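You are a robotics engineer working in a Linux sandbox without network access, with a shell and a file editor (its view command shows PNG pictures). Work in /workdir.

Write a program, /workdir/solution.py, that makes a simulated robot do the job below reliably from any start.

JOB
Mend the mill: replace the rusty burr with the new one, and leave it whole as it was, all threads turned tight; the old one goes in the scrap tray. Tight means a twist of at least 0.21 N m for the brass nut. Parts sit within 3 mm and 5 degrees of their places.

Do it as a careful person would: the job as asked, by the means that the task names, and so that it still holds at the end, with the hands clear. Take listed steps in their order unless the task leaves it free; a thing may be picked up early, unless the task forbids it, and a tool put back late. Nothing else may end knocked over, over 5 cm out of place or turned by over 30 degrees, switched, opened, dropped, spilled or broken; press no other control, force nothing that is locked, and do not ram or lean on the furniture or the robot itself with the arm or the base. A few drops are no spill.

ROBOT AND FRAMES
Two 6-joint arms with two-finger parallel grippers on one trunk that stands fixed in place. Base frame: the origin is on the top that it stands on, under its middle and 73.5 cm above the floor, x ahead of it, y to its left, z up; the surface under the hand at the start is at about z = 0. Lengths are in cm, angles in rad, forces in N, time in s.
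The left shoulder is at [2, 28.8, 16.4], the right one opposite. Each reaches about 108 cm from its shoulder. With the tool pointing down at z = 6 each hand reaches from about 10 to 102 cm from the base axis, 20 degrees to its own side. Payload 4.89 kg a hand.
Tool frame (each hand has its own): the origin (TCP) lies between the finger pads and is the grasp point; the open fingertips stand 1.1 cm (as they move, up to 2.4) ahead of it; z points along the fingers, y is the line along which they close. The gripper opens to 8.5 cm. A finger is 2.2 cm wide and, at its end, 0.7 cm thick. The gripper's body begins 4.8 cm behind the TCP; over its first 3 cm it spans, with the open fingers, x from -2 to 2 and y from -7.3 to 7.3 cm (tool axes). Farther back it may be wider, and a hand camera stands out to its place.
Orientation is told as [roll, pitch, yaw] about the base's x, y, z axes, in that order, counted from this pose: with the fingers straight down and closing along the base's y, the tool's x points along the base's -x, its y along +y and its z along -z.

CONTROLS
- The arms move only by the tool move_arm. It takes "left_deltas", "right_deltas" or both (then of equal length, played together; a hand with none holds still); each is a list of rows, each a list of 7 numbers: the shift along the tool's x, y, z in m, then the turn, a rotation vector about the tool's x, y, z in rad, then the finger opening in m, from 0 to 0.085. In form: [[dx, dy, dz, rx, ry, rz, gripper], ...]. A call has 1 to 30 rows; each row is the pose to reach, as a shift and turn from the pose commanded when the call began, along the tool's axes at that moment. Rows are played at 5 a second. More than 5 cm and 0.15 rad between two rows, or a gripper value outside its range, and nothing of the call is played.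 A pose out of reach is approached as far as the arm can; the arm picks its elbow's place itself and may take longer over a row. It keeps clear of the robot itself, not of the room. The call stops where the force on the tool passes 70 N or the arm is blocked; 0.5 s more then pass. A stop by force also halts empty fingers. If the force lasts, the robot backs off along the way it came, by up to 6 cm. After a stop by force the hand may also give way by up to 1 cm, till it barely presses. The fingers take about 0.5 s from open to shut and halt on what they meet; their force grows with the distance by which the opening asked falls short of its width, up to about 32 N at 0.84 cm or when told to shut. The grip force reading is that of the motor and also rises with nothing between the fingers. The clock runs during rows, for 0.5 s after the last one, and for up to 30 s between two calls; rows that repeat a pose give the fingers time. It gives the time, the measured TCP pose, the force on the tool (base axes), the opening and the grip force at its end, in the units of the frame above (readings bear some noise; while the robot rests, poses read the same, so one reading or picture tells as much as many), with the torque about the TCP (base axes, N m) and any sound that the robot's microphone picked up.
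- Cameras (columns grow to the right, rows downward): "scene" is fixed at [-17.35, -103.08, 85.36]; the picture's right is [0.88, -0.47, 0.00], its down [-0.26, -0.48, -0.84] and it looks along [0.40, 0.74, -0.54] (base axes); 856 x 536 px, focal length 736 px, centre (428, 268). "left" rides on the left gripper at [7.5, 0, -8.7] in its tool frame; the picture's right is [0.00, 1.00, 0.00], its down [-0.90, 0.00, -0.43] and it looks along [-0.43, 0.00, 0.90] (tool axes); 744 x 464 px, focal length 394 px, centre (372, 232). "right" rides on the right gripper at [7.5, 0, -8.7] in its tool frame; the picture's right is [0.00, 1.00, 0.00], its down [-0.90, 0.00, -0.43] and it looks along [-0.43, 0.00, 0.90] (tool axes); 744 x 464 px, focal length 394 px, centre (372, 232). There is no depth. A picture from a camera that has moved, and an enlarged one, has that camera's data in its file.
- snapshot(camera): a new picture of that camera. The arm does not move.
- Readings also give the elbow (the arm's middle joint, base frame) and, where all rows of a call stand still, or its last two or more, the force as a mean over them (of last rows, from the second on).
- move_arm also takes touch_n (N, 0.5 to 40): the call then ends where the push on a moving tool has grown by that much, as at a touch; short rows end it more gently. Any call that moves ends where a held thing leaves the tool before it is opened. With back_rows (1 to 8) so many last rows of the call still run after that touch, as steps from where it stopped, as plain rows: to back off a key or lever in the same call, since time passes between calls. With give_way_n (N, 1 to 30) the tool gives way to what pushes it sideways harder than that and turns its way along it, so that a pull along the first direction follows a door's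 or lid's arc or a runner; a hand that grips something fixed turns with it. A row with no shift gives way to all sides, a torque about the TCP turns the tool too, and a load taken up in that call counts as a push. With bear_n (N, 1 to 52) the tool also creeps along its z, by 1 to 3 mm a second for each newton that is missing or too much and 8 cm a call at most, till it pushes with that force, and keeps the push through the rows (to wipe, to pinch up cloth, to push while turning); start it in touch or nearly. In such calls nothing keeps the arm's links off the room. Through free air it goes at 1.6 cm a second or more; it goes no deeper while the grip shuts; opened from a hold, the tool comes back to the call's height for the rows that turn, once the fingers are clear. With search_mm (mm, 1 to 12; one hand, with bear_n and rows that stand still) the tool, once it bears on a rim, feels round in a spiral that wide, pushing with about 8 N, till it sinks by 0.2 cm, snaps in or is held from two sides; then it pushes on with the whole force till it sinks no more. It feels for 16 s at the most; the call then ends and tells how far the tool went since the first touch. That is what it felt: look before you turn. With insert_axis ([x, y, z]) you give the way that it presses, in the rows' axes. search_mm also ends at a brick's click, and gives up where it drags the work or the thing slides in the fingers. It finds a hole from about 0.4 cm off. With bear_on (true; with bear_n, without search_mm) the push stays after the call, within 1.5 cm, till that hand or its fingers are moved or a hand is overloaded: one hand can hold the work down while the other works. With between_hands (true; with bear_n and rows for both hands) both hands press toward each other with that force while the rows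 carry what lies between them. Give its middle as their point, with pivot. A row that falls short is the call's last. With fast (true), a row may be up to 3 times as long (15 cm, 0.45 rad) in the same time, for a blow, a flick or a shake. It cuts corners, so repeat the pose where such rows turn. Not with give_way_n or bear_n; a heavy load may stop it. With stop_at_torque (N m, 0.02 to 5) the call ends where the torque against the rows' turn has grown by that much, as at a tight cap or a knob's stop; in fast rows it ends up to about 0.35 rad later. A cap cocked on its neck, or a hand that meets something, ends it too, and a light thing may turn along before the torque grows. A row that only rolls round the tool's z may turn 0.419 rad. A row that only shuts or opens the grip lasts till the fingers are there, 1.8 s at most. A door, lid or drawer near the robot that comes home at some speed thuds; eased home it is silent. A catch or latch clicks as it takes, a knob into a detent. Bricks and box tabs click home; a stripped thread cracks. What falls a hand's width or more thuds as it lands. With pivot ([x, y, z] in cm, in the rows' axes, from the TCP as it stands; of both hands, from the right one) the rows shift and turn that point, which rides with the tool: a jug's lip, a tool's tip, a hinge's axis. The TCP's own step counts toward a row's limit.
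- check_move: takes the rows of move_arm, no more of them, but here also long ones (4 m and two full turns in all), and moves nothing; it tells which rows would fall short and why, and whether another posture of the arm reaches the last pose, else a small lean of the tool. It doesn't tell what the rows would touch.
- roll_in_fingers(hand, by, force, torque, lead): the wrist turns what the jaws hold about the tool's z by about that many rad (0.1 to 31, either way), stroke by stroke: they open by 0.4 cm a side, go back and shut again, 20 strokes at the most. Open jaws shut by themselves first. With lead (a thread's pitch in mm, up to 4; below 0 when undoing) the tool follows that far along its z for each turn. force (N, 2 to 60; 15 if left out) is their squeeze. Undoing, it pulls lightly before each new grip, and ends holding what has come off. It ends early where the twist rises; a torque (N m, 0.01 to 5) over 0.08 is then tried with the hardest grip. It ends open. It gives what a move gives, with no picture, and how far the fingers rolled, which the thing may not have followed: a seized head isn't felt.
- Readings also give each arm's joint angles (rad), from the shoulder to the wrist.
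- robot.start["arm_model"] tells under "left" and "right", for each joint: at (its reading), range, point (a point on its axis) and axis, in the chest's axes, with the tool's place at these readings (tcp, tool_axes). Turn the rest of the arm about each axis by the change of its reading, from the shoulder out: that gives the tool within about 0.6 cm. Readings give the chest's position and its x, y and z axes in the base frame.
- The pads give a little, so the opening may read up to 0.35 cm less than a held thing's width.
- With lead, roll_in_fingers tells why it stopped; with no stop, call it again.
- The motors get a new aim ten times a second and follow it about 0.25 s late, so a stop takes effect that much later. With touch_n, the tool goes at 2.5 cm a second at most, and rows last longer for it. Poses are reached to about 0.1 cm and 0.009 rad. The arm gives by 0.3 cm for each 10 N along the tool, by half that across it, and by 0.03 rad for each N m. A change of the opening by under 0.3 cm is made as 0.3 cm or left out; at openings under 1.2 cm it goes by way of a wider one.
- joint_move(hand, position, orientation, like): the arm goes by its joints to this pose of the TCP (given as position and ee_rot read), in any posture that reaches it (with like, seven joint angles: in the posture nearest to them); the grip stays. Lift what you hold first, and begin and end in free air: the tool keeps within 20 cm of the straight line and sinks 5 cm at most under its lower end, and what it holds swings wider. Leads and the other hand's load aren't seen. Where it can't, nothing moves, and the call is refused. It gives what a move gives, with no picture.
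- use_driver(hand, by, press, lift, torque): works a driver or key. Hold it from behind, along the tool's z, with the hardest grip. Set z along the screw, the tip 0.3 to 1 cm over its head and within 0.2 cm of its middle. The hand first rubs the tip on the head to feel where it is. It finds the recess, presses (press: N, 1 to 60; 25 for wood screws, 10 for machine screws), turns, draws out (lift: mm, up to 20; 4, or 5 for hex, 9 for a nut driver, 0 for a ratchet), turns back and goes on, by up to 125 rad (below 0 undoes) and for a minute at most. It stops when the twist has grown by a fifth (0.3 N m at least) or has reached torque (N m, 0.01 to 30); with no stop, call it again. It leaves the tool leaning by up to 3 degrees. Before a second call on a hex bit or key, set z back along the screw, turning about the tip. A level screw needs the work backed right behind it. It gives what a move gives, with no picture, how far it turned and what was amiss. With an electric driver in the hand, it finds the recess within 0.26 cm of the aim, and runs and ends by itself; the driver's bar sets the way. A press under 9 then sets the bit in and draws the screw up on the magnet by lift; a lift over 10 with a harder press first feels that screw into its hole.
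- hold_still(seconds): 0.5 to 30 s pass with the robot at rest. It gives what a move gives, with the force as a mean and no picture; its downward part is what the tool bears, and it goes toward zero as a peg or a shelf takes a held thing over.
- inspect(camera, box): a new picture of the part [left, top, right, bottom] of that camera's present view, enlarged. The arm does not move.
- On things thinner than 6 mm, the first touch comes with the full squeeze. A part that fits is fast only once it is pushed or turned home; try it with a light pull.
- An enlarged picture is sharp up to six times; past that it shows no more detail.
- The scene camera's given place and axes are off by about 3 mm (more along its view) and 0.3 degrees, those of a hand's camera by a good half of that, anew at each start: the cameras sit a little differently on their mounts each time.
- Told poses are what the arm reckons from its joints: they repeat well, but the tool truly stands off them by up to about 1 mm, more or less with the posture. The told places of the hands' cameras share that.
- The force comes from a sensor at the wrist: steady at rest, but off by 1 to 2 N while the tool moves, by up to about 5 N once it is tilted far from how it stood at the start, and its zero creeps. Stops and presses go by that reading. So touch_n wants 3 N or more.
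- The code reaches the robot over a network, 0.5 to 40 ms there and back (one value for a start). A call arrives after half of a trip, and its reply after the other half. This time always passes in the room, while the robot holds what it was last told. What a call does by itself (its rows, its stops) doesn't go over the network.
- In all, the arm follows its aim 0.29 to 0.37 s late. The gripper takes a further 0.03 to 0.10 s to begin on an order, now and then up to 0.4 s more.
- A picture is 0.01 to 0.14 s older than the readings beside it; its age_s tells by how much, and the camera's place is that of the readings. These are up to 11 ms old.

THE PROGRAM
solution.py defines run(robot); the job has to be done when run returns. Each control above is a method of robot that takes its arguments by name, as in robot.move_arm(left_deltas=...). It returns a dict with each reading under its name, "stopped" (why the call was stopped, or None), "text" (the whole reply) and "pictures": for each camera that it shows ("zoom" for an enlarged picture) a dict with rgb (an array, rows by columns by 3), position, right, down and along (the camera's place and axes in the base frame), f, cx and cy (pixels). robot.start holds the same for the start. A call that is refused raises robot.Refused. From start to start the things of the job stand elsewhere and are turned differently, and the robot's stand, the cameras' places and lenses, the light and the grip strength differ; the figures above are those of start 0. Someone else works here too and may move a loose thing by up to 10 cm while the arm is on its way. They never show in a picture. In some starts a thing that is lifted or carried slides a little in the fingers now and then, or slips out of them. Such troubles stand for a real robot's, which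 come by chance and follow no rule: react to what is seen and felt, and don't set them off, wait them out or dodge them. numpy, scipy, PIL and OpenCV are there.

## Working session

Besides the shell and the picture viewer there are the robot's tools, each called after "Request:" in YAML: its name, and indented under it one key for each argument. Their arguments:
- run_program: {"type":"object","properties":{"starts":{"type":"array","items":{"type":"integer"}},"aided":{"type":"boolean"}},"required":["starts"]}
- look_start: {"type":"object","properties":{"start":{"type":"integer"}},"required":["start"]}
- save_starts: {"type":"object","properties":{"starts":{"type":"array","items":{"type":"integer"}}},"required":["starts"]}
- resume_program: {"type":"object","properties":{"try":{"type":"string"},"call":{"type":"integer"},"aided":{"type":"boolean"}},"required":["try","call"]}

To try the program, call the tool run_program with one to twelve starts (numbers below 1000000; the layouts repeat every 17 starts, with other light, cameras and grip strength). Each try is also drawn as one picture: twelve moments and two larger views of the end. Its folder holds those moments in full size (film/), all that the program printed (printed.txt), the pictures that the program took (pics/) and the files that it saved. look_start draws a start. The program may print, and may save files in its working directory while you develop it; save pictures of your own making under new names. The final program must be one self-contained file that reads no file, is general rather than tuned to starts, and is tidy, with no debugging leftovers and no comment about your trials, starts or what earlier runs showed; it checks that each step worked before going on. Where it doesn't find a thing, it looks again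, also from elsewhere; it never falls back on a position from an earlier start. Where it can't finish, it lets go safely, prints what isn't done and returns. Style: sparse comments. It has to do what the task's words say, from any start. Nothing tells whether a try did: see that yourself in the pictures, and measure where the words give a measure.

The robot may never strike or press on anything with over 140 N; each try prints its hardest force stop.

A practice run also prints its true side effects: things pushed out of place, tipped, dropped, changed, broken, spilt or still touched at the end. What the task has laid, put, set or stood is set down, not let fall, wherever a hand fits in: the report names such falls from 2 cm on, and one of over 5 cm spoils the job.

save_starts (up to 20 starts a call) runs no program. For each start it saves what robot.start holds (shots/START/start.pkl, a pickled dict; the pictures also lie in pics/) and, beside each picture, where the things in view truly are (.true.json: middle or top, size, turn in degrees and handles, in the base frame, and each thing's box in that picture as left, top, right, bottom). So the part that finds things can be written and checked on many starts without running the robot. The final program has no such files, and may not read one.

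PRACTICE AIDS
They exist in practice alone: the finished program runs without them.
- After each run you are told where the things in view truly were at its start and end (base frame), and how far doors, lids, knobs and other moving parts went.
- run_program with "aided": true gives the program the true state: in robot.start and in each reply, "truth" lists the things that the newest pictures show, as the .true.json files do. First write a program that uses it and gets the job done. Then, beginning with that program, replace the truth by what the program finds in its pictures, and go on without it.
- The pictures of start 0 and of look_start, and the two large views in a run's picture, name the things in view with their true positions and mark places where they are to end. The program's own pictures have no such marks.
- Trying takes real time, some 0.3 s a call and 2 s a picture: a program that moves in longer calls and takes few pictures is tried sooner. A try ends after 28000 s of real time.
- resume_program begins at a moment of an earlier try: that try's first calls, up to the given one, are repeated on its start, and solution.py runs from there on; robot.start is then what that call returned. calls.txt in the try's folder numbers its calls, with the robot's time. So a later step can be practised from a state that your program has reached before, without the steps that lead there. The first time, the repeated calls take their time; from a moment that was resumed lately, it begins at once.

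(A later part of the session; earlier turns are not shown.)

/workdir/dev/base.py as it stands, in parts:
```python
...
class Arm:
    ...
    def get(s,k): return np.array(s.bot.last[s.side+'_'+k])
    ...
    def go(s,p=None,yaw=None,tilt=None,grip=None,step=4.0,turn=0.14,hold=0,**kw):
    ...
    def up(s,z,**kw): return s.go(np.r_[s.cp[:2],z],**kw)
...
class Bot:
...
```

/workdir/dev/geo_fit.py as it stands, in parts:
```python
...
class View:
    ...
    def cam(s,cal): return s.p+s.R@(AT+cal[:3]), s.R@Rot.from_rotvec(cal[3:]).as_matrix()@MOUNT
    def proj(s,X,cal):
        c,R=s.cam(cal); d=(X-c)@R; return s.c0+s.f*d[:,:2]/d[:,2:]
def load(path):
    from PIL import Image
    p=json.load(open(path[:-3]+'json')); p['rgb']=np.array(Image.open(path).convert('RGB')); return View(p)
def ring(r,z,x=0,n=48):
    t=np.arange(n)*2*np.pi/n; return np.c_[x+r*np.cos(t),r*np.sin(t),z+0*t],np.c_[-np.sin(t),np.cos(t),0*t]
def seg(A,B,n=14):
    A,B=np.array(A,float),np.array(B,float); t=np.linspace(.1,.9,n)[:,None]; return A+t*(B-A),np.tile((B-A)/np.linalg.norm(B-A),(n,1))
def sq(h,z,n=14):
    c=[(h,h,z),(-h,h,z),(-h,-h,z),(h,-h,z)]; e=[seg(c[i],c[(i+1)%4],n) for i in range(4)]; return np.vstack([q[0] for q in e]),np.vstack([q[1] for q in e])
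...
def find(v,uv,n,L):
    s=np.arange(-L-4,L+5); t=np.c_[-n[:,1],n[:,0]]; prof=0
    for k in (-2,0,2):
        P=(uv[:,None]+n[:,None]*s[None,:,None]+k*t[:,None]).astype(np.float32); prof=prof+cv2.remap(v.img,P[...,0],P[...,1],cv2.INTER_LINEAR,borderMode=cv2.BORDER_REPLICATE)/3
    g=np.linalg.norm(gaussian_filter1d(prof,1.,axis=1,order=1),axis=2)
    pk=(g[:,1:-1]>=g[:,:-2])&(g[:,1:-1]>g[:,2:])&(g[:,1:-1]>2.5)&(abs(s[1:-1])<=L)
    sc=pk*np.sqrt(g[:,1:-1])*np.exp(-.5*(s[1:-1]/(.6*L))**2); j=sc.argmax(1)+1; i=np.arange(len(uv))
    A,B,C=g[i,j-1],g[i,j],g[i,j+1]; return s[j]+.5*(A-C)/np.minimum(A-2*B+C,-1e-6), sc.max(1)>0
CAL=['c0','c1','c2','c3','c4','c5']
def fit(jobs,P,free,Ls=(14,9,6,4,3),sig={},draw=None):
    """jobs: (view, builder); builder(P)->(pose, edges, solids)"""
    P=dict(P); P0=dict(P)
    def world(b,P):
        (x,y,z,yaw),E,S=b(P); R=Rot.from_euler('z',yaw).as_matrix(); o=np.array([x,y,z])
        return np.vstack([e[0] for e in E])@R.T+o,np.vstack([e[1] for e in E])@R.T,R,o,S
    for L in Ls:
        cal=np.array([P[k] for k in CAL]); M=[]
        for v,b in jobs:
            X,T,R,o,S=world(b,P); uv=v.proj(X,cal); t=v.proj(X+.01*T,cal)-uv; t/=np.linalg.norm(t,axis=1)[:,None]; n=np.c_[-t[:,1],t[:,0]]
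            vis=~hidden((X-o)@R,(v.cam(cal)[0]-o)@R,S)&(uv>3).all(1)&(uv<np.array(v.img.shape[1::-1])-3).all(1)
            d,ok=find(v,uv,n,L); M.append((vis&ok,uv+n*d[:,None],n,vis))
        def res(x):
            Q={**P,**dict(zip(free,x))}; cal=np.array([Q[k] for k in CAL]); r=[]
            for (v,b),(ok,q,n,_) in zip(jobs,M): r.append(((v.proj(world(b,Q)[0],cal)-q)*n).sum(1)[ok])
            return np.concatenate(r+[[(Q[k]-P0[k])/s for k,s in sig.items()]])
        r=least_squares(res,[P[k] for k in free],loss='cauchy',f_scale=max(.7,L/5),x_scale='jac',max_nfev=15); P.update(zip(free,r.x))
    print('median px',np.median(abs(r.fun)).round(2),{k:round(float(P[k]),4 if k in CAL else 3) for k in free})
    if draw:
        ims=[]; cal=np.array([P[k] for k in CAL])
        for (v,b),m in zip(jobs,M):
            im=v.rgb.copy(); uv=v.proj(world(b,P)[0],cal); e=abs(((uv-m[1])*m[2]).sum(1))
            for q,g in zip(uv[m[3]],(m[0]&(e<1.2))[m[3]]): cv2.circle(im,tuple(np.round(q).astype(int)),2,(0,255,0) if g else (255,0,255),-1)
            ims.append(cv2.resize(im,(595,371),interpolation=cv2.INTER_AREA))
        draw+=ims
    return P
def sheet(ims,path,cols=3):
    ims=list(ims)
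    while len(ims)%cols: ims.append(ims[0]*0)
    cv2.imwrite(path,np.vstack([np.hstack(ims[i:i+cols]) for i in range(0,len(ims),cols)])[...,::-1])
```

View /workdir/pics/b.png

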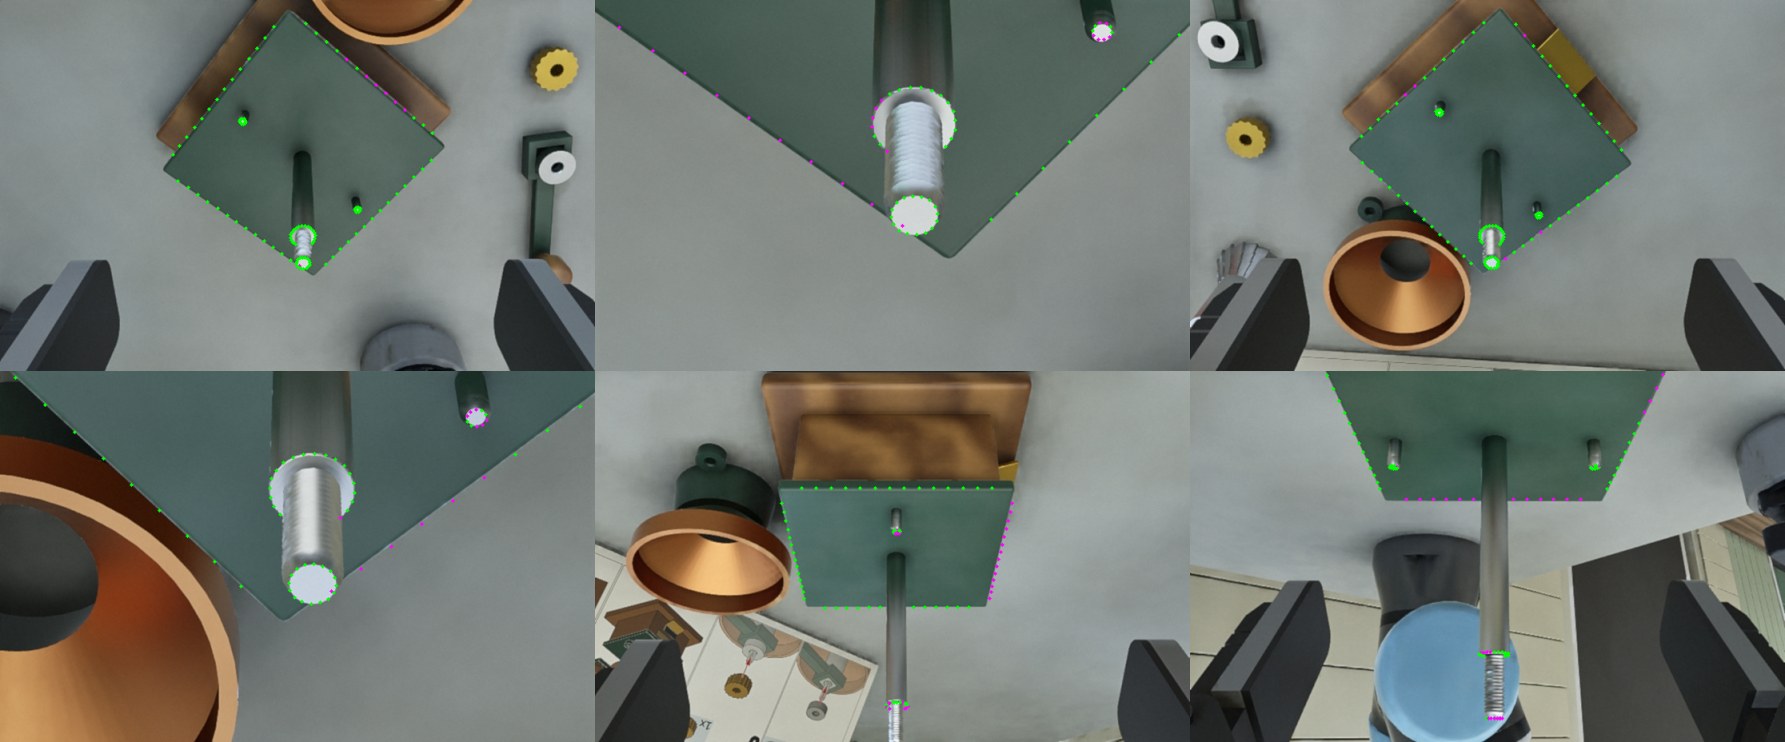

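```bash
cd /workdir; python3 - <<'EOF'
s=open('dev/geo_fit.py').read()
s=s.replace("            d,ok=find(v,uv,n,L)","""            side=np.concatenate([np.full(len(e[0]),e[2] if len(e)>2 else 0) for e in b(P)[1]]); out=np.cross(T,[0,0,1]); vis&=side*((v.cam(cal)[0]-X)*out).sum(1)<=0
            d,ok=find(v,uv,n,L)""")
open('dev/geo_fit.py','w').write(s)
EOF
cat > dev/g2.py <<'EOF'
import sys; sys.path.insert(0,'dev')
from geo_fit import *
V=[View(e['pic']) for e in pickle.load(open('dev/geo.pkl','rb'))]
P=pickle.load(open('dev/P.pkl','rb')); P.update(zp=8.5,zb=8.0,h=6.6,hb=6.6)
def base(P):
    return (P['x'],P['y'],0,P['yaw']),[sq(P['h'],P['zp'])+(1,),sq(P['hb'],P['zb'])+(-1,),ring(P['pr'],P['pz'],P['px'],10),ring(P['pr'],P['pz'],-P['px'],10),ring(P['sr'],P['sz'],0,16),ring(P['hr'],P['hz'],0,24)],[('rev',0,8.5,P['hz'],.6,.6,0,0),('rev',0,P['hz'],20.5,.4,.4,0,0)]
D=[np.zeros((371,595,3),np.uint8)]
jobs=[(V[k],base) for k in range(9)]+[(load('runs/007_start0/pics/%d_zoom.png'%k),base) for k in (136,138,141)]
P.update(zip(CAL,[-.25,-.15,0,0,0,0]))
P=fit(jobs,P,['x','y','yaw','h','hb','zp','zb','px','pr','pz','sr','hr','hz']+CAL,Ls=(12,8,6,4,3),sig=dict(zip(CAL,[.1]*3+[.002]*3)))
pickle.dump(P,open('dev/P2.pkl','wb'))
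# hopper
P.update(x=38.4,y=0,z=0,yaw=np.radians(-140),ro=5.5,ri=5.1,zw=5.9,zo=5.9,tr=2.0,tz=3.9,ex=4.7,er=1.0,ez=.8,eh=.45,br=3.7)
def hop(P):
    E=[ring(P['ro'],7.4),ring(P['ri'],7.4),ring(P['ri'],P['zw']),ring(P['ro'],P['zo'])+(-1,),ring(P['tr'],P['tz'],0,32),ring(P['br'],0)+(-1,)]
    for s in(1,-1): E+=[ring(P['er'],P['ez'],s*P['ex'],20)+(1,),ring(P['er'],0,s*P['ex'],20)+(-1,),ring(P['eh'],P['ez'],s*P['ex'],14)]
    return (P['x'],P['y'],P['z'],P['yaw']),E,[('rev',0,P['zw'],7.4,P['ro'],P['ro'],P['ri'],P['ri']),('rev',0,P['tz'],P['zw'],P['tr']+.4,P['ro'],P['tr'],P['ri']),('rev',0,0,3.2,P['br'],P['br']-.3,3.2,2),('rev',P['ex'],0,P['ez'],1,1,.4,.4),('rev',-P['ex'],0,P['ez'],1,1,.4,.4)]
jobs=[(V[k],hop) for k in (9,10,11,12)]
P=fit(jobs,P,['x','y','z','ro','ri','yaw'],Ls=(25,16,10))
P=fit(jobs,P,['x','y','z','yaw','ro','ri','zw','zo','tr','tz','ex','er','ez','eh','br'],Ls=(16,12,8,6,4,3),draw=D)
P.update(x=41.35,y=-14.7,z=0,yaw=np.radians(68),h=1.,hr=.68,tr=1.45,tz=8.4,cz=3.4,br=2.95)
def burr(P):
    return (P['x'],P['y'],P['z'],P['yaw']),[sq(P['h'],9.8,8),ring(P['hr'],9.8,0,24),ring(P['tr'],P['tz'],0,36),ring(P['tr'],P['cz'],0,36)+(-1,),ring(P['br'],0)],[('box',(-P['h'],-P['h'],8),(P['h'],P['h'],9.8)),('rev',0,3,P['tz'],P['tr'],P['tr'],0,0),('rev',0,0,P['cz'],2.9,1.5,0,0)]
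jobs=[(V[k],burr) for k in (13,14,15,16)]
P=fit(jobs,P,['x','y','z','yaw'],Ls=(20,12))
P=fit(jobs,P,['x','y','z','yaw','h','hr','tr','tz','cz','br'],Ls=(16,12,8,6,4,3),draw=D)
P.update(x=20.9,y=-12,z=0,yaw=np.pi,h=1.7,hb=1.7,t=1.4,w=.8,wb=.8,at=.8,L=10.6,kx=9.8,kr=1.4,kz=3.5)
def crank(P):
    w=P['w']; wb=P['wb']
    E=[sq(P['h'],P['t'],8)+(1,),sq(P['hb'],0,8)+(-1,),seg((8,w,P['at']),(2,w,P['at']))+(1,),seg((2,-w,P['at']),(8,-w,P['at']))+(1,),seg((8,wb,0),(2,wb,0))+(-1,),seg((2,-wb,0),(8,-wb,0))+(-1,),ring(P['kr'],P['kz'],P['kx'],30)+(1,)]
    return (P['x'],P['y'],P['z'],P['yaw']),E,[('box',(-1.7,-1.7,0),(1.7,1.7,1.4)),('box',(1,-w,0),(10.6,w,P['at'])),('rev',.3,1.4,2.3,1.6,1.6,0,0)]
jobs=[(V[k],crank) for k in (17,18,19,20)]
P=fit(jobs,P,['x','y','yaw'],Ls=(25,16))
P=fit(jobs,P,['x','y','yaw','h','hb','t','w','wb','at','kx','kr','kz'],Ls=(16,12,8,6,4,3),draw=D)
P.update(x=20.5,y=-12.2,z=1.4,r=1.4,hr=.52,hi=.44)
def sp(P): return (P['x'],P['y'],P['z'],0),[ring(P['r'],.9),ring(P['hr'],.9,0,24)],[]
P=fit([(V[k],sp) for k in (17,18,19,20)],P,['x','y','z','r','hr'],Ls=(25,16,12,8,6,4,3),draw=D)
P.update(x=28.05,y=-12,z=0,r=1.45,hr=.48)
def nut(P): return (P['x'],P['y'],P['z'],0),[ring(P['r'],1.7,0,67),ring(P['hr'],1.7,0,37)],[]
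P=fit([(V[k],nut) for k in (21,22)],P,['x','y','z','r','hr'],Ls=(25,16,16),draw=D)
sheet([D[1+k] for k in (1,2,3,4,5,7,8,10,15)],'pics/b.png')
EOF
python3 dev/g2.py
```

```text
median px 0.35 {'x': 26.545, 'y': 7.103, 'yaw': -2.409, 'h': 6.557, 'hb': 6.643, 'zp': 8.459, 'zb': 8.372, 'px': 4.693, 'pr': 0.183, 'pz': 9.934, 'sr': 0.303, 'hr': 0.59, 'hz': 18.385, 'c0': -0.2797, 'c1': -0.1536, 'c2': -0.001, 'c3': 0.0026, 'c4': 0.0018, 'c5': -0.0}
median px 0.78 {'x': 38.384, 'y': 0.014, 'z': 0.046, 'ro': 5.605, 'ri': 5.174, 'yaw': -2.432}
median px 0.39 {'x': 38.38, 'y': 0.019, 'z': 0.06, 'yaw': -2.429, 'ro': 5.597, 'ri': 5.179, 'zw': 5.847, 'zo': 5.786, 'tr': 2.105, 'tz': 3.009, 'ex': 4.709, 'er': 1.026, 'ez': 0.84, 'eh': 0.452, 'br': 3.78}
median px 2.21 {'x': 41.314, 'y': -14.643, 'z': -0.056, 'yaw': 1.184}
median px 0.88 {'x': 41.317, 'y': -14.622, 'z': -0.056, 'yaw': 1.181, 'h': 0.957, 'hr': 0.684, 'tr': 1.5, 'tz': 8.466, 'cz': 2.994, 'br': 2.995}
median px 1.7 {'x': 20.841, 'y': -12.005, 'yaw': 3.143}
median px 0.27 {'x': 20.858, 'y': -11.985, 'yaw': 3.142, 'h': 1.693, 'hb': 1.645, 't': 1.364, 'w': 0.786, 'wb': 0.661, 'at': 0.791, 'kx': 9.779, 'kr': 1.366, 'kz': 3.936}
median px 0.43 {'x': 20.449, 'y': -12.233, 'z': 1.401, 'r': 1.407, 'hr': 0.512}
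median px 2.95 {'x': 28.038, 'y': -11.897, 'z': -0.042, 'r': 1.49, 'hr': 0.488}
```

View /workdir/pics/b.png

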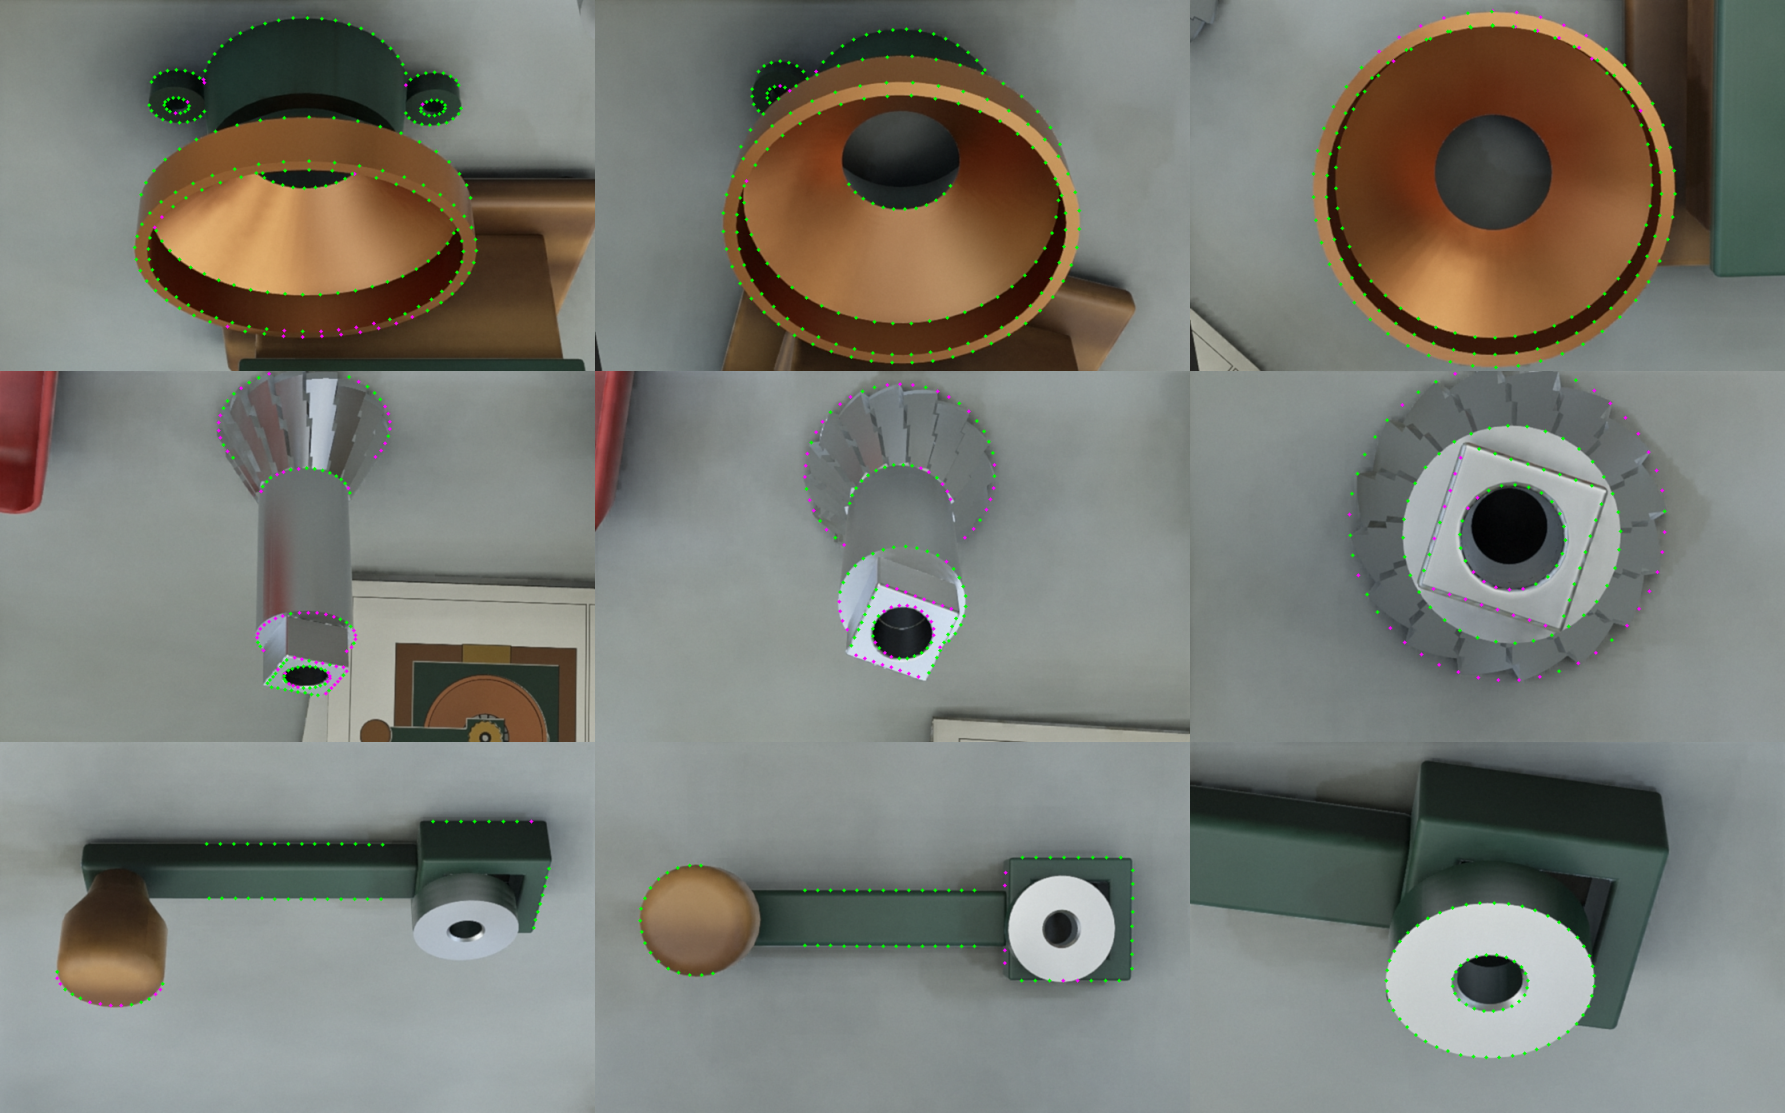

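```bash
cd /workdir; cat > dev/e7.py <<'EOF'
def run(robot):
    b=Bot(robot); A=b.Rr; b.verbose=False
    b.L.go([37,58,46])
    A.go([34,-8,30],0.5,(0,0))
    out=[]
    def rec(t): out.append((t,A.cp.copy(),A.p,np.r_[A.tilt,A.yaw],A.get('ee_rot')))
    for k in range(30): A.go(A.cp+[0,0,-.03]); rec('z')
    for k in range(30): A.go(A.cp+[0.03,0,0]); rec('x')
    for k in range(20): A.go(A.cp+[0,0,-.7]); rec('Z')
    for k in range(25): A.go(tilt=A.tilt+[0,.002]); rec('p')
    A.go(tilt=(0,0))
    pickle.dump(out,open('out.pkl','wb'))
    for rows in ([[0,0,.05,0,0,0,.05]],[[0.5,0,0,0,0,0,.05]],[[0,0,0,0,0,-2.9,.05]],[[0,0,0,0,0,2.9,.05],[0,0,0,0,0,3.5,.05]]):
        o=robot.check_move(right_deltas=rows); print({k:v for k,v in o.items() if k not in('truth',)})
    A.go([30,-12,12]); 
    for g in (8.5,6,4.5,3,1.5,0):
        A.go(grip=g); A.up(3.5); o=A.go([30,-12,0],touch_n=3,step=.2); print(g,A.w,A.p,A.F); A.up(4)
    print(o['text'], list(o))
    A.up(30)
EOF
cat dev/base.py dev/e7.py > solution.py
```

```text
(no output)
```

Request:
run_program:
  starts: [0]

```text
start 0: the program ran to its end; ended at 128 s after 138 calls; force stops 0; side effects: none; picture: runs/010_start0/film.png
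truly, at the start (base frame, cm): mill base middle [26.7, 7.1, 10.3], turned -138.0 degrees; new burr middle [41.5, -14.7, 4.9], turned 68.0 degrees; mill hopper middle [26.7, 7.1, 12.2], turned -138.0 degrees; mill crank middle [23.1, 3.9, 18.9], turned -138.0 degrees; spacer middle [26.7, 7.1, 18.8], turned -138.0 degrees; brass nut middle [26.7, 7.1, 20.1], turned -138.0 degrees; rusty burr middle [26.7, 7.1, 13.4], turned -138.0 degrees; mill scrap top [35.6, -28.1, 0.4], turned -105.0 degrees; leaflet middle [61.5, 6.7, 13.3], turned -94.0 degrees
truly, at the end (base frame, cm): mill base middle [26.7, 7.1, 10.3], turned -138.0 degrees; new burr middle [41.5, -14.7, 4.9], turned 68.0 degrees; mill hopper middle [26.7, 7.1, 12.2], turned -138.0 degrees; mill crank middle [23.1, 3.9, 18.9], turned -138.0 degrees; spacer middle [26.7, 7.1, 18.8], turned -138.0 degrees; brass nut middle [26.7, 7.1, 20.1], turned -138.0 degrees; rusty burr middle [26.7, 7.1, 13.4], turned -138.0 degrees; mill scrap top [35.6, -28.1, 0.4], turned -105.0 degrees; scrap tray middle [35.6, -28.1, 1.4], turned -105.0 degrees; leaflet middle [61.5, 6.7, 13.3], turned -94.0 degrees
e from here; it does with the tool turned by [0.122, -0.227, 0.0] rad about the base axes)", 'right hand would fall short': "row 1 (row 1: the arm would meet the robot's body; short by 18.1 cm and 0.0 rad; no clear posture reaches the last pose from here; it does with the tool turned by [0.122, -0.227, 0.0] rad about the base axes)", 'pictures': {}}
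{'stopped': None, 'text': 'every row is in reach', 'every row is in reach': '', 'pictures': {}}
{'stopped': None, 'text': 'right hand would fall short: row 2 (row 2: joint 6 at its end (1 is at the shoulder); short by 0.2 cm and 0.489 rad; another posture of the arm reaches the last pose)', 'right hand would fall short': 'row 2 (row 2: joint 6 at its end (1 is at the shoulder); short by 0.2 cm and 0.489 rad; another posture of the arm reaches the last pose)', 'pictures': {}}
8.5 8.53 [ 30.08 -11.78   1.02] [ 0.2 -0.6  1.1]
6 6.01 [ 30.02 -11.8    1.82] [0.3 0.  0.7]
4.5 4.52 [ 30.02 -11.81   2.11] [-0.3 -0.1  0.8]
3 2.99 [ 30.02 -11.83   2.27] [ 0.  -0.1  1.2]
1.5 1.51 [ 30.03 -11.8    2.36] [0.  0.1 1. ]
0 0.0 [ 30.03 -11.81   2.31] [-0.1  0.   0.8]
time: 125.5
left_position: [36.97, 58.02, 46.0]
left_ee_rot: [0.001, -0.002, -0.002]
left_contact_force: [-0.2, -0.5, -0.2]
left_torque: [0.07, -0.04, 0.01]
left_gripper_width: 8.53
left_grasp_force: 0.0
left_joint angles: [-0.873, -0.349, 0.0, 1.559, 1.211, 1.571, -0.874]
left_elbow: [-2.8, 30.39, 56.3]
right_position: [30.03, -11.81, 2.31]
right_ee_rot: [-0.001, -0.003, 0.499]
right_contact_force: [-0.1, 0.0, 0.8]
right_torque: [0.04, -0.06, 0.02]
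right_gripper_width: 0.0
right_grasp_force: 23.9
right_joint angles: [0.545, 0.091, 0.0, 2.445, 2.539, 1.573, 0.045]
right_elbow: [8.89, -39.4, 58.69]
right joints allow a turn about the tool's z of: [2.967, -2.967]
chest position: [0.01, 0.0, 16.41]
chest axes: [[1.0, 0.0, 0.0], [0.0, 1.0, 0.0], [0.0, 0.0, 1.0]]
stopped in row 9 (right hand): the force on the tool changed by as much as was asked; the commanded pose now lies on the row's line, as far along as the tool got ['stopped', 'text', 'time', 'left_position', 'left_ee_rot', 'left_contact_force', 'left_torque', 'left_gripper_width', 'left_grasp_force', 'left_joint angles', 'left_elbow', 'right_position', 'right_ee_rot', 'right_contact_force', 'right_torque', 'right_gripper_width', 'right_grasp_force', 'right_joint angles', 'right_elbow', "right joints allow a turn about the tool's z of", 'chest position', 'chest axes', 'stopped in row 9 (right hand)', 'pictures']
```

```bash
cd /workdir; python3 - <<'EOF'
import pickle,numpy as np
o=pickle.load(open('runs/010_start0/out.pkl','rb'))
for t in 'zxZp':
    s=[e for e in o if e[0]==t]
    E=np.array([np.r_[(e[2]-e[1])*10,(e[4]-e[3])*1e3] for e in s])
    print(t,'mean',E.mean(0).round(2),'sd',E.std(0).round(2))
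    if t in 'zx':
        P=np.array([e[2] for e in s]); d=np.diff(P,axis=0)*10; print('  jumps',[tuple(np.round(q,1).tolist()) for q in d if np.linalg.norm(q)>.4])
    if t=='p': print('  ',[tuple(np.round(e[4]*1e3).astype(int).tolist()) for e in s][::2])
    if t=='Z': print('  ',[tuple(np.round(q[:2],1).tolist()) for q in E])
EOF
```

```text
z mean [-0.35 -0.17  0.41  0.   -2.    0.  ] sd [0.14 0.08 0.31 0.   0.   0.  ]
  jumps [(0.0, -0.1, -1.1), (-0.3, 0.0, -0.8), (-0.1, 0.0, -1.3), (0.2, 0.0, -1.0), (0.2, 0.1, -1.0), (-0.2, 0.1, -0.9), (0.1, -0.2, -1.1), (0.0, -0.1, -1.0)]
x mean [ 0.02  0.89  0.6   0.   -2.    0.  ] sd [0.36 0.65 0.15 0.   0.   0.  ]
  jumps [(1.3, 0.5, -0.2), (1.1, -0.3, 0.0), (0.4, 0.9, -0.2), (0.7, -0.7, 0.1), (0.4, 1.1, 0.0), (1.1, -0.7, -0.2), (1.4, 0.6, -0.1), (1.5, 0.6, 0.1), (0.8, -0.7, -0.3), (0.8, 0.9, 0.1), (0.7, -0.5, 0.0)]
Z mean [ 0.45  1.72  0.3   0.   -2.    0.  ] sd [0.18 0.14 0.35 0.   0.   0.  ]
   [(0.5, 1.7), (0.4, 1.6), (0.6, 1.7), (0.7, 1.7), (0.6, 1.8), (0.6, 1.6), (0.6, 1.8), (0.2, 1.5), (0.5, 1.6), (-0.0, 1.4), (0.4, 1.6), (0.4, 1.7), (0.3, 1.8), (0.3, 1.8), (0.3, 1.9), (0.8, 1.9), (0.5, 1.7), (0.4, 1.8), (0.4, 1.9), (0.5, 1.9)]
p mean [ 0.49  1.54  0.35 -0.32 -2.88  0.92] sd [0.09 0.41 0.1  2.22 2.42 0.27]
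   [(0, -2, 500), (-3, 5, 501), (3, 11, 501), (3, 11, 501), (-2, 17, 501), (-2, 17, 501), (2, 26, 501), (0, 26, 501), (0, 26, 501), (-3, 35, 501), (3, 38, 501), (-2, 46, 501), (-2, 47, 501)]
```

```bash
cd /workdir; python3 - <<'EOF'
import pickle,numpy as np
o=pickle.load(open('runs/010_start0/out.pkl','rb'))
s=[e for e in o if e[0]=='x']
print([tuple(np.round((e[2]-e[1])[:2]*10,1).tolist()) for e in s])
EOF
cat > dev/e7.py <<'EOF'
def run(robot):
    b=Bot(robot); A=b.Rr; b.verbose=False
    b.L.go([37,58,46]); rng=np.random.default_rng(0)
    out=[]
    def rec(t): out.append((t,A.cp.copy(),A.p,np.r_[A.tilt,A.yaw],A.get('ee_rot')))
    for yaw,t in((0,'a'),(0.8,'b')):
        A.go([34,-8,30],yaw,(0,0))
        for k in range(30): A.go(A.cp+[0.03,0,0]); rec(t)
        for k in range(30): A.go(np.array([34,-8,30])+np.r_[rng.normal(size=2)*.3,0]); rec(t.upper())
    for k in range(30): A.go(np.array([34,-8,30])+np.r_[rng.normal(size=3)*3]); rec('L')
    pickle.dump(out,open('out.pkl','wb'))
EOF
cat dev/base.py dev/e7.py > solution.py
```

```text
[(-0.6, -0.3), (0.4, 0.2), (0.0, 0.2), (-0.3, 0.2), (-0.6, 0.2), (0.2, -0.1), (0.3, 0.8), (-0.0, 0.8), (-0.3, 0.8), (0.1, 0.1), (-0.2, 0.1), (-0.1, 1.2), (-0.4, 1.2), (0.4, 0.5), (-0.0, 0.5), (-0.3, 0.5), (-0.6, 0.5), (0.5, 1.1), (0.2, 1.1), (-0.1, 1.1), (-0.4, 1.1), (0.8, 1.7), (0.4, 1.8), (0.1, 1.8), (-0.2, 1.8), (0.3, 1.1), (-0.1, 1.1), (0.4, 2.0), (0.1, 2.0), (0.5, 1.5)]
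```

Request:
run_program:
  starts: [1]
  aided: true

```text
start 1: the program ran to its end; ended at 135 s after 153 calls; force stops 0; side effects: none; picture: runs/011_start1/film.png
truly, at the start (base frame, cm): mill base middle [40.4, 5.9, 10.3], turned -95.0 degrees; new burr middle [21.9, -7.7, 4.9], turned 157.0 degrees; mill hopper middle [40.4, 5.9, 12.2], turned -95.0 degrees; mill crank middle [39.9, 1.2, 18.9], turned -95.0 degrees; spacer middle [40.4, 5.9, 18.8], turned -95.0 degrees; brass nut middle [40.4, 5.9, 20.1], turned -95.0 degrees; rusty burr middle [40.4, 5.9, 13.4], turned -95.0 degrees; mill scrap top [39.2, -26.7, 0.4], turned -121.0 degrees; leaflet middle [66.2, -0.7, 13.3], turned -85.0 degrees; scrap tray middle [39.2, -26.7, 1.4], turned -121.0 degrees
truly, at the end (base frame, cm): mill base middle [40.4, 5.9, 10.3], turned -95.0 degrees; new burr middle [21.9, -7.7, 4.9], turned 157.0 degrees; mill hopper middle [40.4, 5.9, 12.2], turned -95.0 degrees; mill crank middle [39.9, 1.2, 18.9], turned -95.0 degrees; spacer middle [40.4, 5.9, 18.8], turned -95.0 degrees; brass nut middle [40.4, 5.9, 20.1], turned -95.0 degrees; rusty burr middle [40.4, 5.9, 13.4], turned -95.0 degrees; mill scrap top [39.2, -26.7, 0.4], turned -121.0 degrees; scrap tray middle [39.2, -26.7, 1.4], turned -121.0 degrees; leaflet middle [66.2, -0.7, 13.3], turned -85.0 degrees
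```

```bash
cd /workdir; python3 - <<'EOF'
import pickle,numpy as np
o=pickle.load(open('runs/011_start1/out.pkl','rb'))
for t in 'aAbBL':
    s=[e for e in o if e[0]==t]
    E=np.array([np.r_[(e[2]-e[1])*10,(e[4]-e[3])*1e3] for e in s])
    print(t,'mean',E.mean(0).round(2),'sd',E.std(0).round(2))
    print('   ',' '.join('%.1f,%.1f'%tuple(q[:2]) for q in E))
EOF
```

```text
a mean [-0.16  0.43 -0.11  0.    0.    0.  ] sd [0.33 0.28 0.11 0.   0.   0.  ]
    0.3,0.6 0.0,0.5 -0.3,0.5 -0.6,0.5 -0.0,-0.1 0.3,0.7 -0.0,0.7 -0.3,0.7 0.1,-0.1 -0.2,-0.1 0.3,0.8 -0.0,0.8 0.2,0.2 -0.2,0.3 -0.5,0.2 -0.8,0.2 -0.4,1.0 0.2,0.3 -0.1,0.3 -0.4,0.3 -0.7,0.3 0.2,0.6 -0.1,0.6 -0.4,0.6 -0.7,0.6 0.1,-0.1 0.3,0.6 -0.0,0.5 -0.4,0.5 -0.6,0.5
A mean [ 0.    0.65 -0.11  0.27 -0.27  0.  ] sd [0.28 0.24 0.38 0.68 0.68 0.  ]
    0.3,0.4 -0.5,0.4 0.1,1.1 -0.4,0.5 0.1,0.6 0.4,0.6 0.4,0.1 0.0,0.7 -0.1,0.5 -0.3,1.0 0.1,1.1 -0.0,0.6 -0.0,0.8 0.2,0.5 -0.0,0.6 0.1,0.3 -0.0,0.7 -0.7,0.7 -0.3,0.9 -0.4,0.8 0.3,0.8 0.2,0.7 0.4,0.7 0.3,0.9 -0.0,0.9 0.2,0.6 0.2,0.5 -0.0,0.2 -0.3,0.7 -0.1,0.6
b mean [-0.21  0.62 -0.04  2.    0.   -2.  ] sd [0.37 0.33 0.12 0.   0.   0.  ]
    -0.1,0.7 -0.4,0.7 0.8,0.7 0.4,0.7 0.1,0.7 -0.2,0.7 -0.5,0.7 -0.0,0.0 0.3,0.7 -0.1,0.7 -0.4,0.7 -0.7,0.7 -0.1,-0.1 0.3,1.0 -0.1,1.0 -0.3,1.0 -0.6,1.0 -0.2,0.1 -0.5,0.1 -0.1,1.0 -0.4,1.0 0.1,0.3 -0.3,0.3 -0.6,0.3 -0.9,0.3 -0.6,1.3 0.2,0.5 -0.2,0.6 -0.4,0.6 -0.7,0.6
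B mean [-0.38  0.8  -0.15  1.07  0.2  -2.  ] sd [0.25 0.24 0.27 1.   0.6  0.  ]
    -0.6,0.9 -0.6,0.9 -0.2,0.4 -0.7,0.7 -0.6,1.0 -0.1,0.9 -0.5,1.0 -0.5,0.8 -0.4,0.3 -0.5,1.0 -0.4,1.0 -0.4,0.5 -0.1,0.6 -0.0,0.8 -0.4,0.6 -0.3,1.1 -0.5,1.0 -0.3,1.4 -0.5,0.9 -0.9,0.5 0.1,0.8 -0.8,0.6 0.1,0.8 -0.3,0.9 -0.5,0.6 -0.1,0.8 -0.4,0.8 -0.8,0.5 -0.3,1.1 -0.1,0.8
L mean [-0.55  0.54 -0.14  1.03  0.17 -2.5 ] sd [0.34 0.27 0.27 1.94 2.13 0.67]
    -0.2,0.3 -0.7,0.8 -0.0,0.5 -1.0,0.4 -0.4,0.6 -0.6,0.7 -0.8,0.4 -0.4,0.5 -0.2,-0.0 -0.1,0.2 -0.3,0.5 -0.9,0.7 -0.0,0.4 -0.6,0.2 -0.1,0.7 -0.4,0.9 -0.1,0.1 -0.4,0.5 -0.4,0.9 -0.7,1.2 -1.0,0.5 -0.3,0.4 -0.9,0.6 -1.0,0.4 -0.9,1.0 -1.2,0.4 -0.9,0.3 -0.4,0.8 -0.7,0.7 -1.0,0.5
```

```bash
cd /workdir; cat > dev/g3.py <<'EOF'
import sys; sys.path.insert(0,'dev')
from geo_fit import *
V=[View(e['pic']) for e in pickle.load(open('dev/geo.pkl','rb'))]
P=pickle.load(open('dev/P2.pkl','rb')); cal=np.array([P[k] for k in CAL])
v=V[22]; t=np.radians(np.arange(0,360,1.)); r=np.arange(1.2,1.8,.002)
X=np.stack([28.038+np.outer(np.cos(t),r),-11.897+np.outer(np.sin(t),r),np.full((360,len(r)),1.66)],-1).reshape(-1,3)
uv=v.proj(X,cal).astype(np.float32).reshape(360,-1,2); im=cv2.remap(v.img,uv[...,0],uv[...,1],cv2.INTER_LINEAR); y=im[...,0]-im[...,2]
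R=r[np.argmin(np.diff(gaussian_filter1d(y,3,axis=1),axis=1),axis=1)]
F=np.fft.rfft(R)/180; print('mean',R.mean(),[(k,round(abs(F[k]),3),round(np.angle(F[k])/k,3)) for k in np.argsort(-abs(F))[1:6]],R.min(),R.max()); print(R[:46].round(2))
P.update(x=35.5,y=-28.1,yaw=np.radians(-105),o=6.0,i=5.7,t=2.8,b=5.9,f=5.6)
def sqq(h,z): 
    p,t=sq(h,z,10); return p,t
def tray(P): return (P['x'],P['y'],0,P['yaw']),[sq(P['o'],P['t'])+(1,),sq(P['b'],0)+(-1,),sq(P['i'],P['t'])+(-1,)],[]
D=[np.zeros((371,595,3),np.uint8)]
jobs=[(V[23],tray),(load('runs/002_start0/pics/028_right.png'),tray),(load('runs/002_start0/pics/014_right.png'),tray)]
P=fit(jobs,P,['x','y','yaw','o','i','b'],Ls=(12,8,6,4,3),draw=D)
P=pickle.load(open('dev/P2.pkl','rb')); P.update(zp=8.47,h=6.57,zb=7.9,hb=6.6)
def base(P): return (P['x'],P['y'],0,P['yaw']),[sq(P['h'],P['zp'])+(1,),sq(6.58,P['zb'])+(-1,),sq(P['ft'],P['fz'])+(1,),sq(P['ft'],0)+(-1,)],[('box',(-6.6,-6.6,7.9),(6.6,6.6,8.5)),('box',(-6,-6,0),(6,6,8))]
P.update(ft=8.2,fz=1.2)
P=fit([(V[k],base) for k in (0,2,4,6,8)]+[(load('runs/002_start0/pics/024_right.png'),base)],P,['zb','ft','fz'],Ls=(8,6,4,3),draw=D)
sheet([D[k] for k in (1,2,6,7,8,9)],'pics/b.png')
EOF
python3 dev/g3.py
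```

```text
mean 1.4871166666666669 [(np.int64(16), np.float64(0.063), np.float64(-0.049)), (np.int64(1), np.float64(0.013), np.float64(0.096)), (np.int64(17), np.float64(0.005), np.float64(-0.044)), (np.int64(15), np.float64(0.005), np.float64(0.158)), (np.int64(80), np.float64(0.002), np.float64(0.03))] 1.4100000000000001 1.5680000000000003
[1.54 1.55 1.57 1.57 1.56 1.55 1.54 1.53 1.51 1.49 1.47 1.46 1.45 1.44
 1.44 1.44 1.45 1.46 1.47 1.49 1.51 1.53 1.54 1.55 1.56 1.57 1.56 1.55
 1.54 1.53 1.51 1.49 1.48 1.46 1.45 1.44 1.43 1.43 1.45 1.45 1.47 1.48
 1.5  1.52 1.54 1.54]
median px 0.5 {'x': 35.398, 'y': -27.997, 'yaw': -1.832, 'o': 5.989, 'i': 5.747, 'b': 5.768}
median px 0.65 {'zb': 7.79, 'ft': 8.154, 'fz': 1.511}
```

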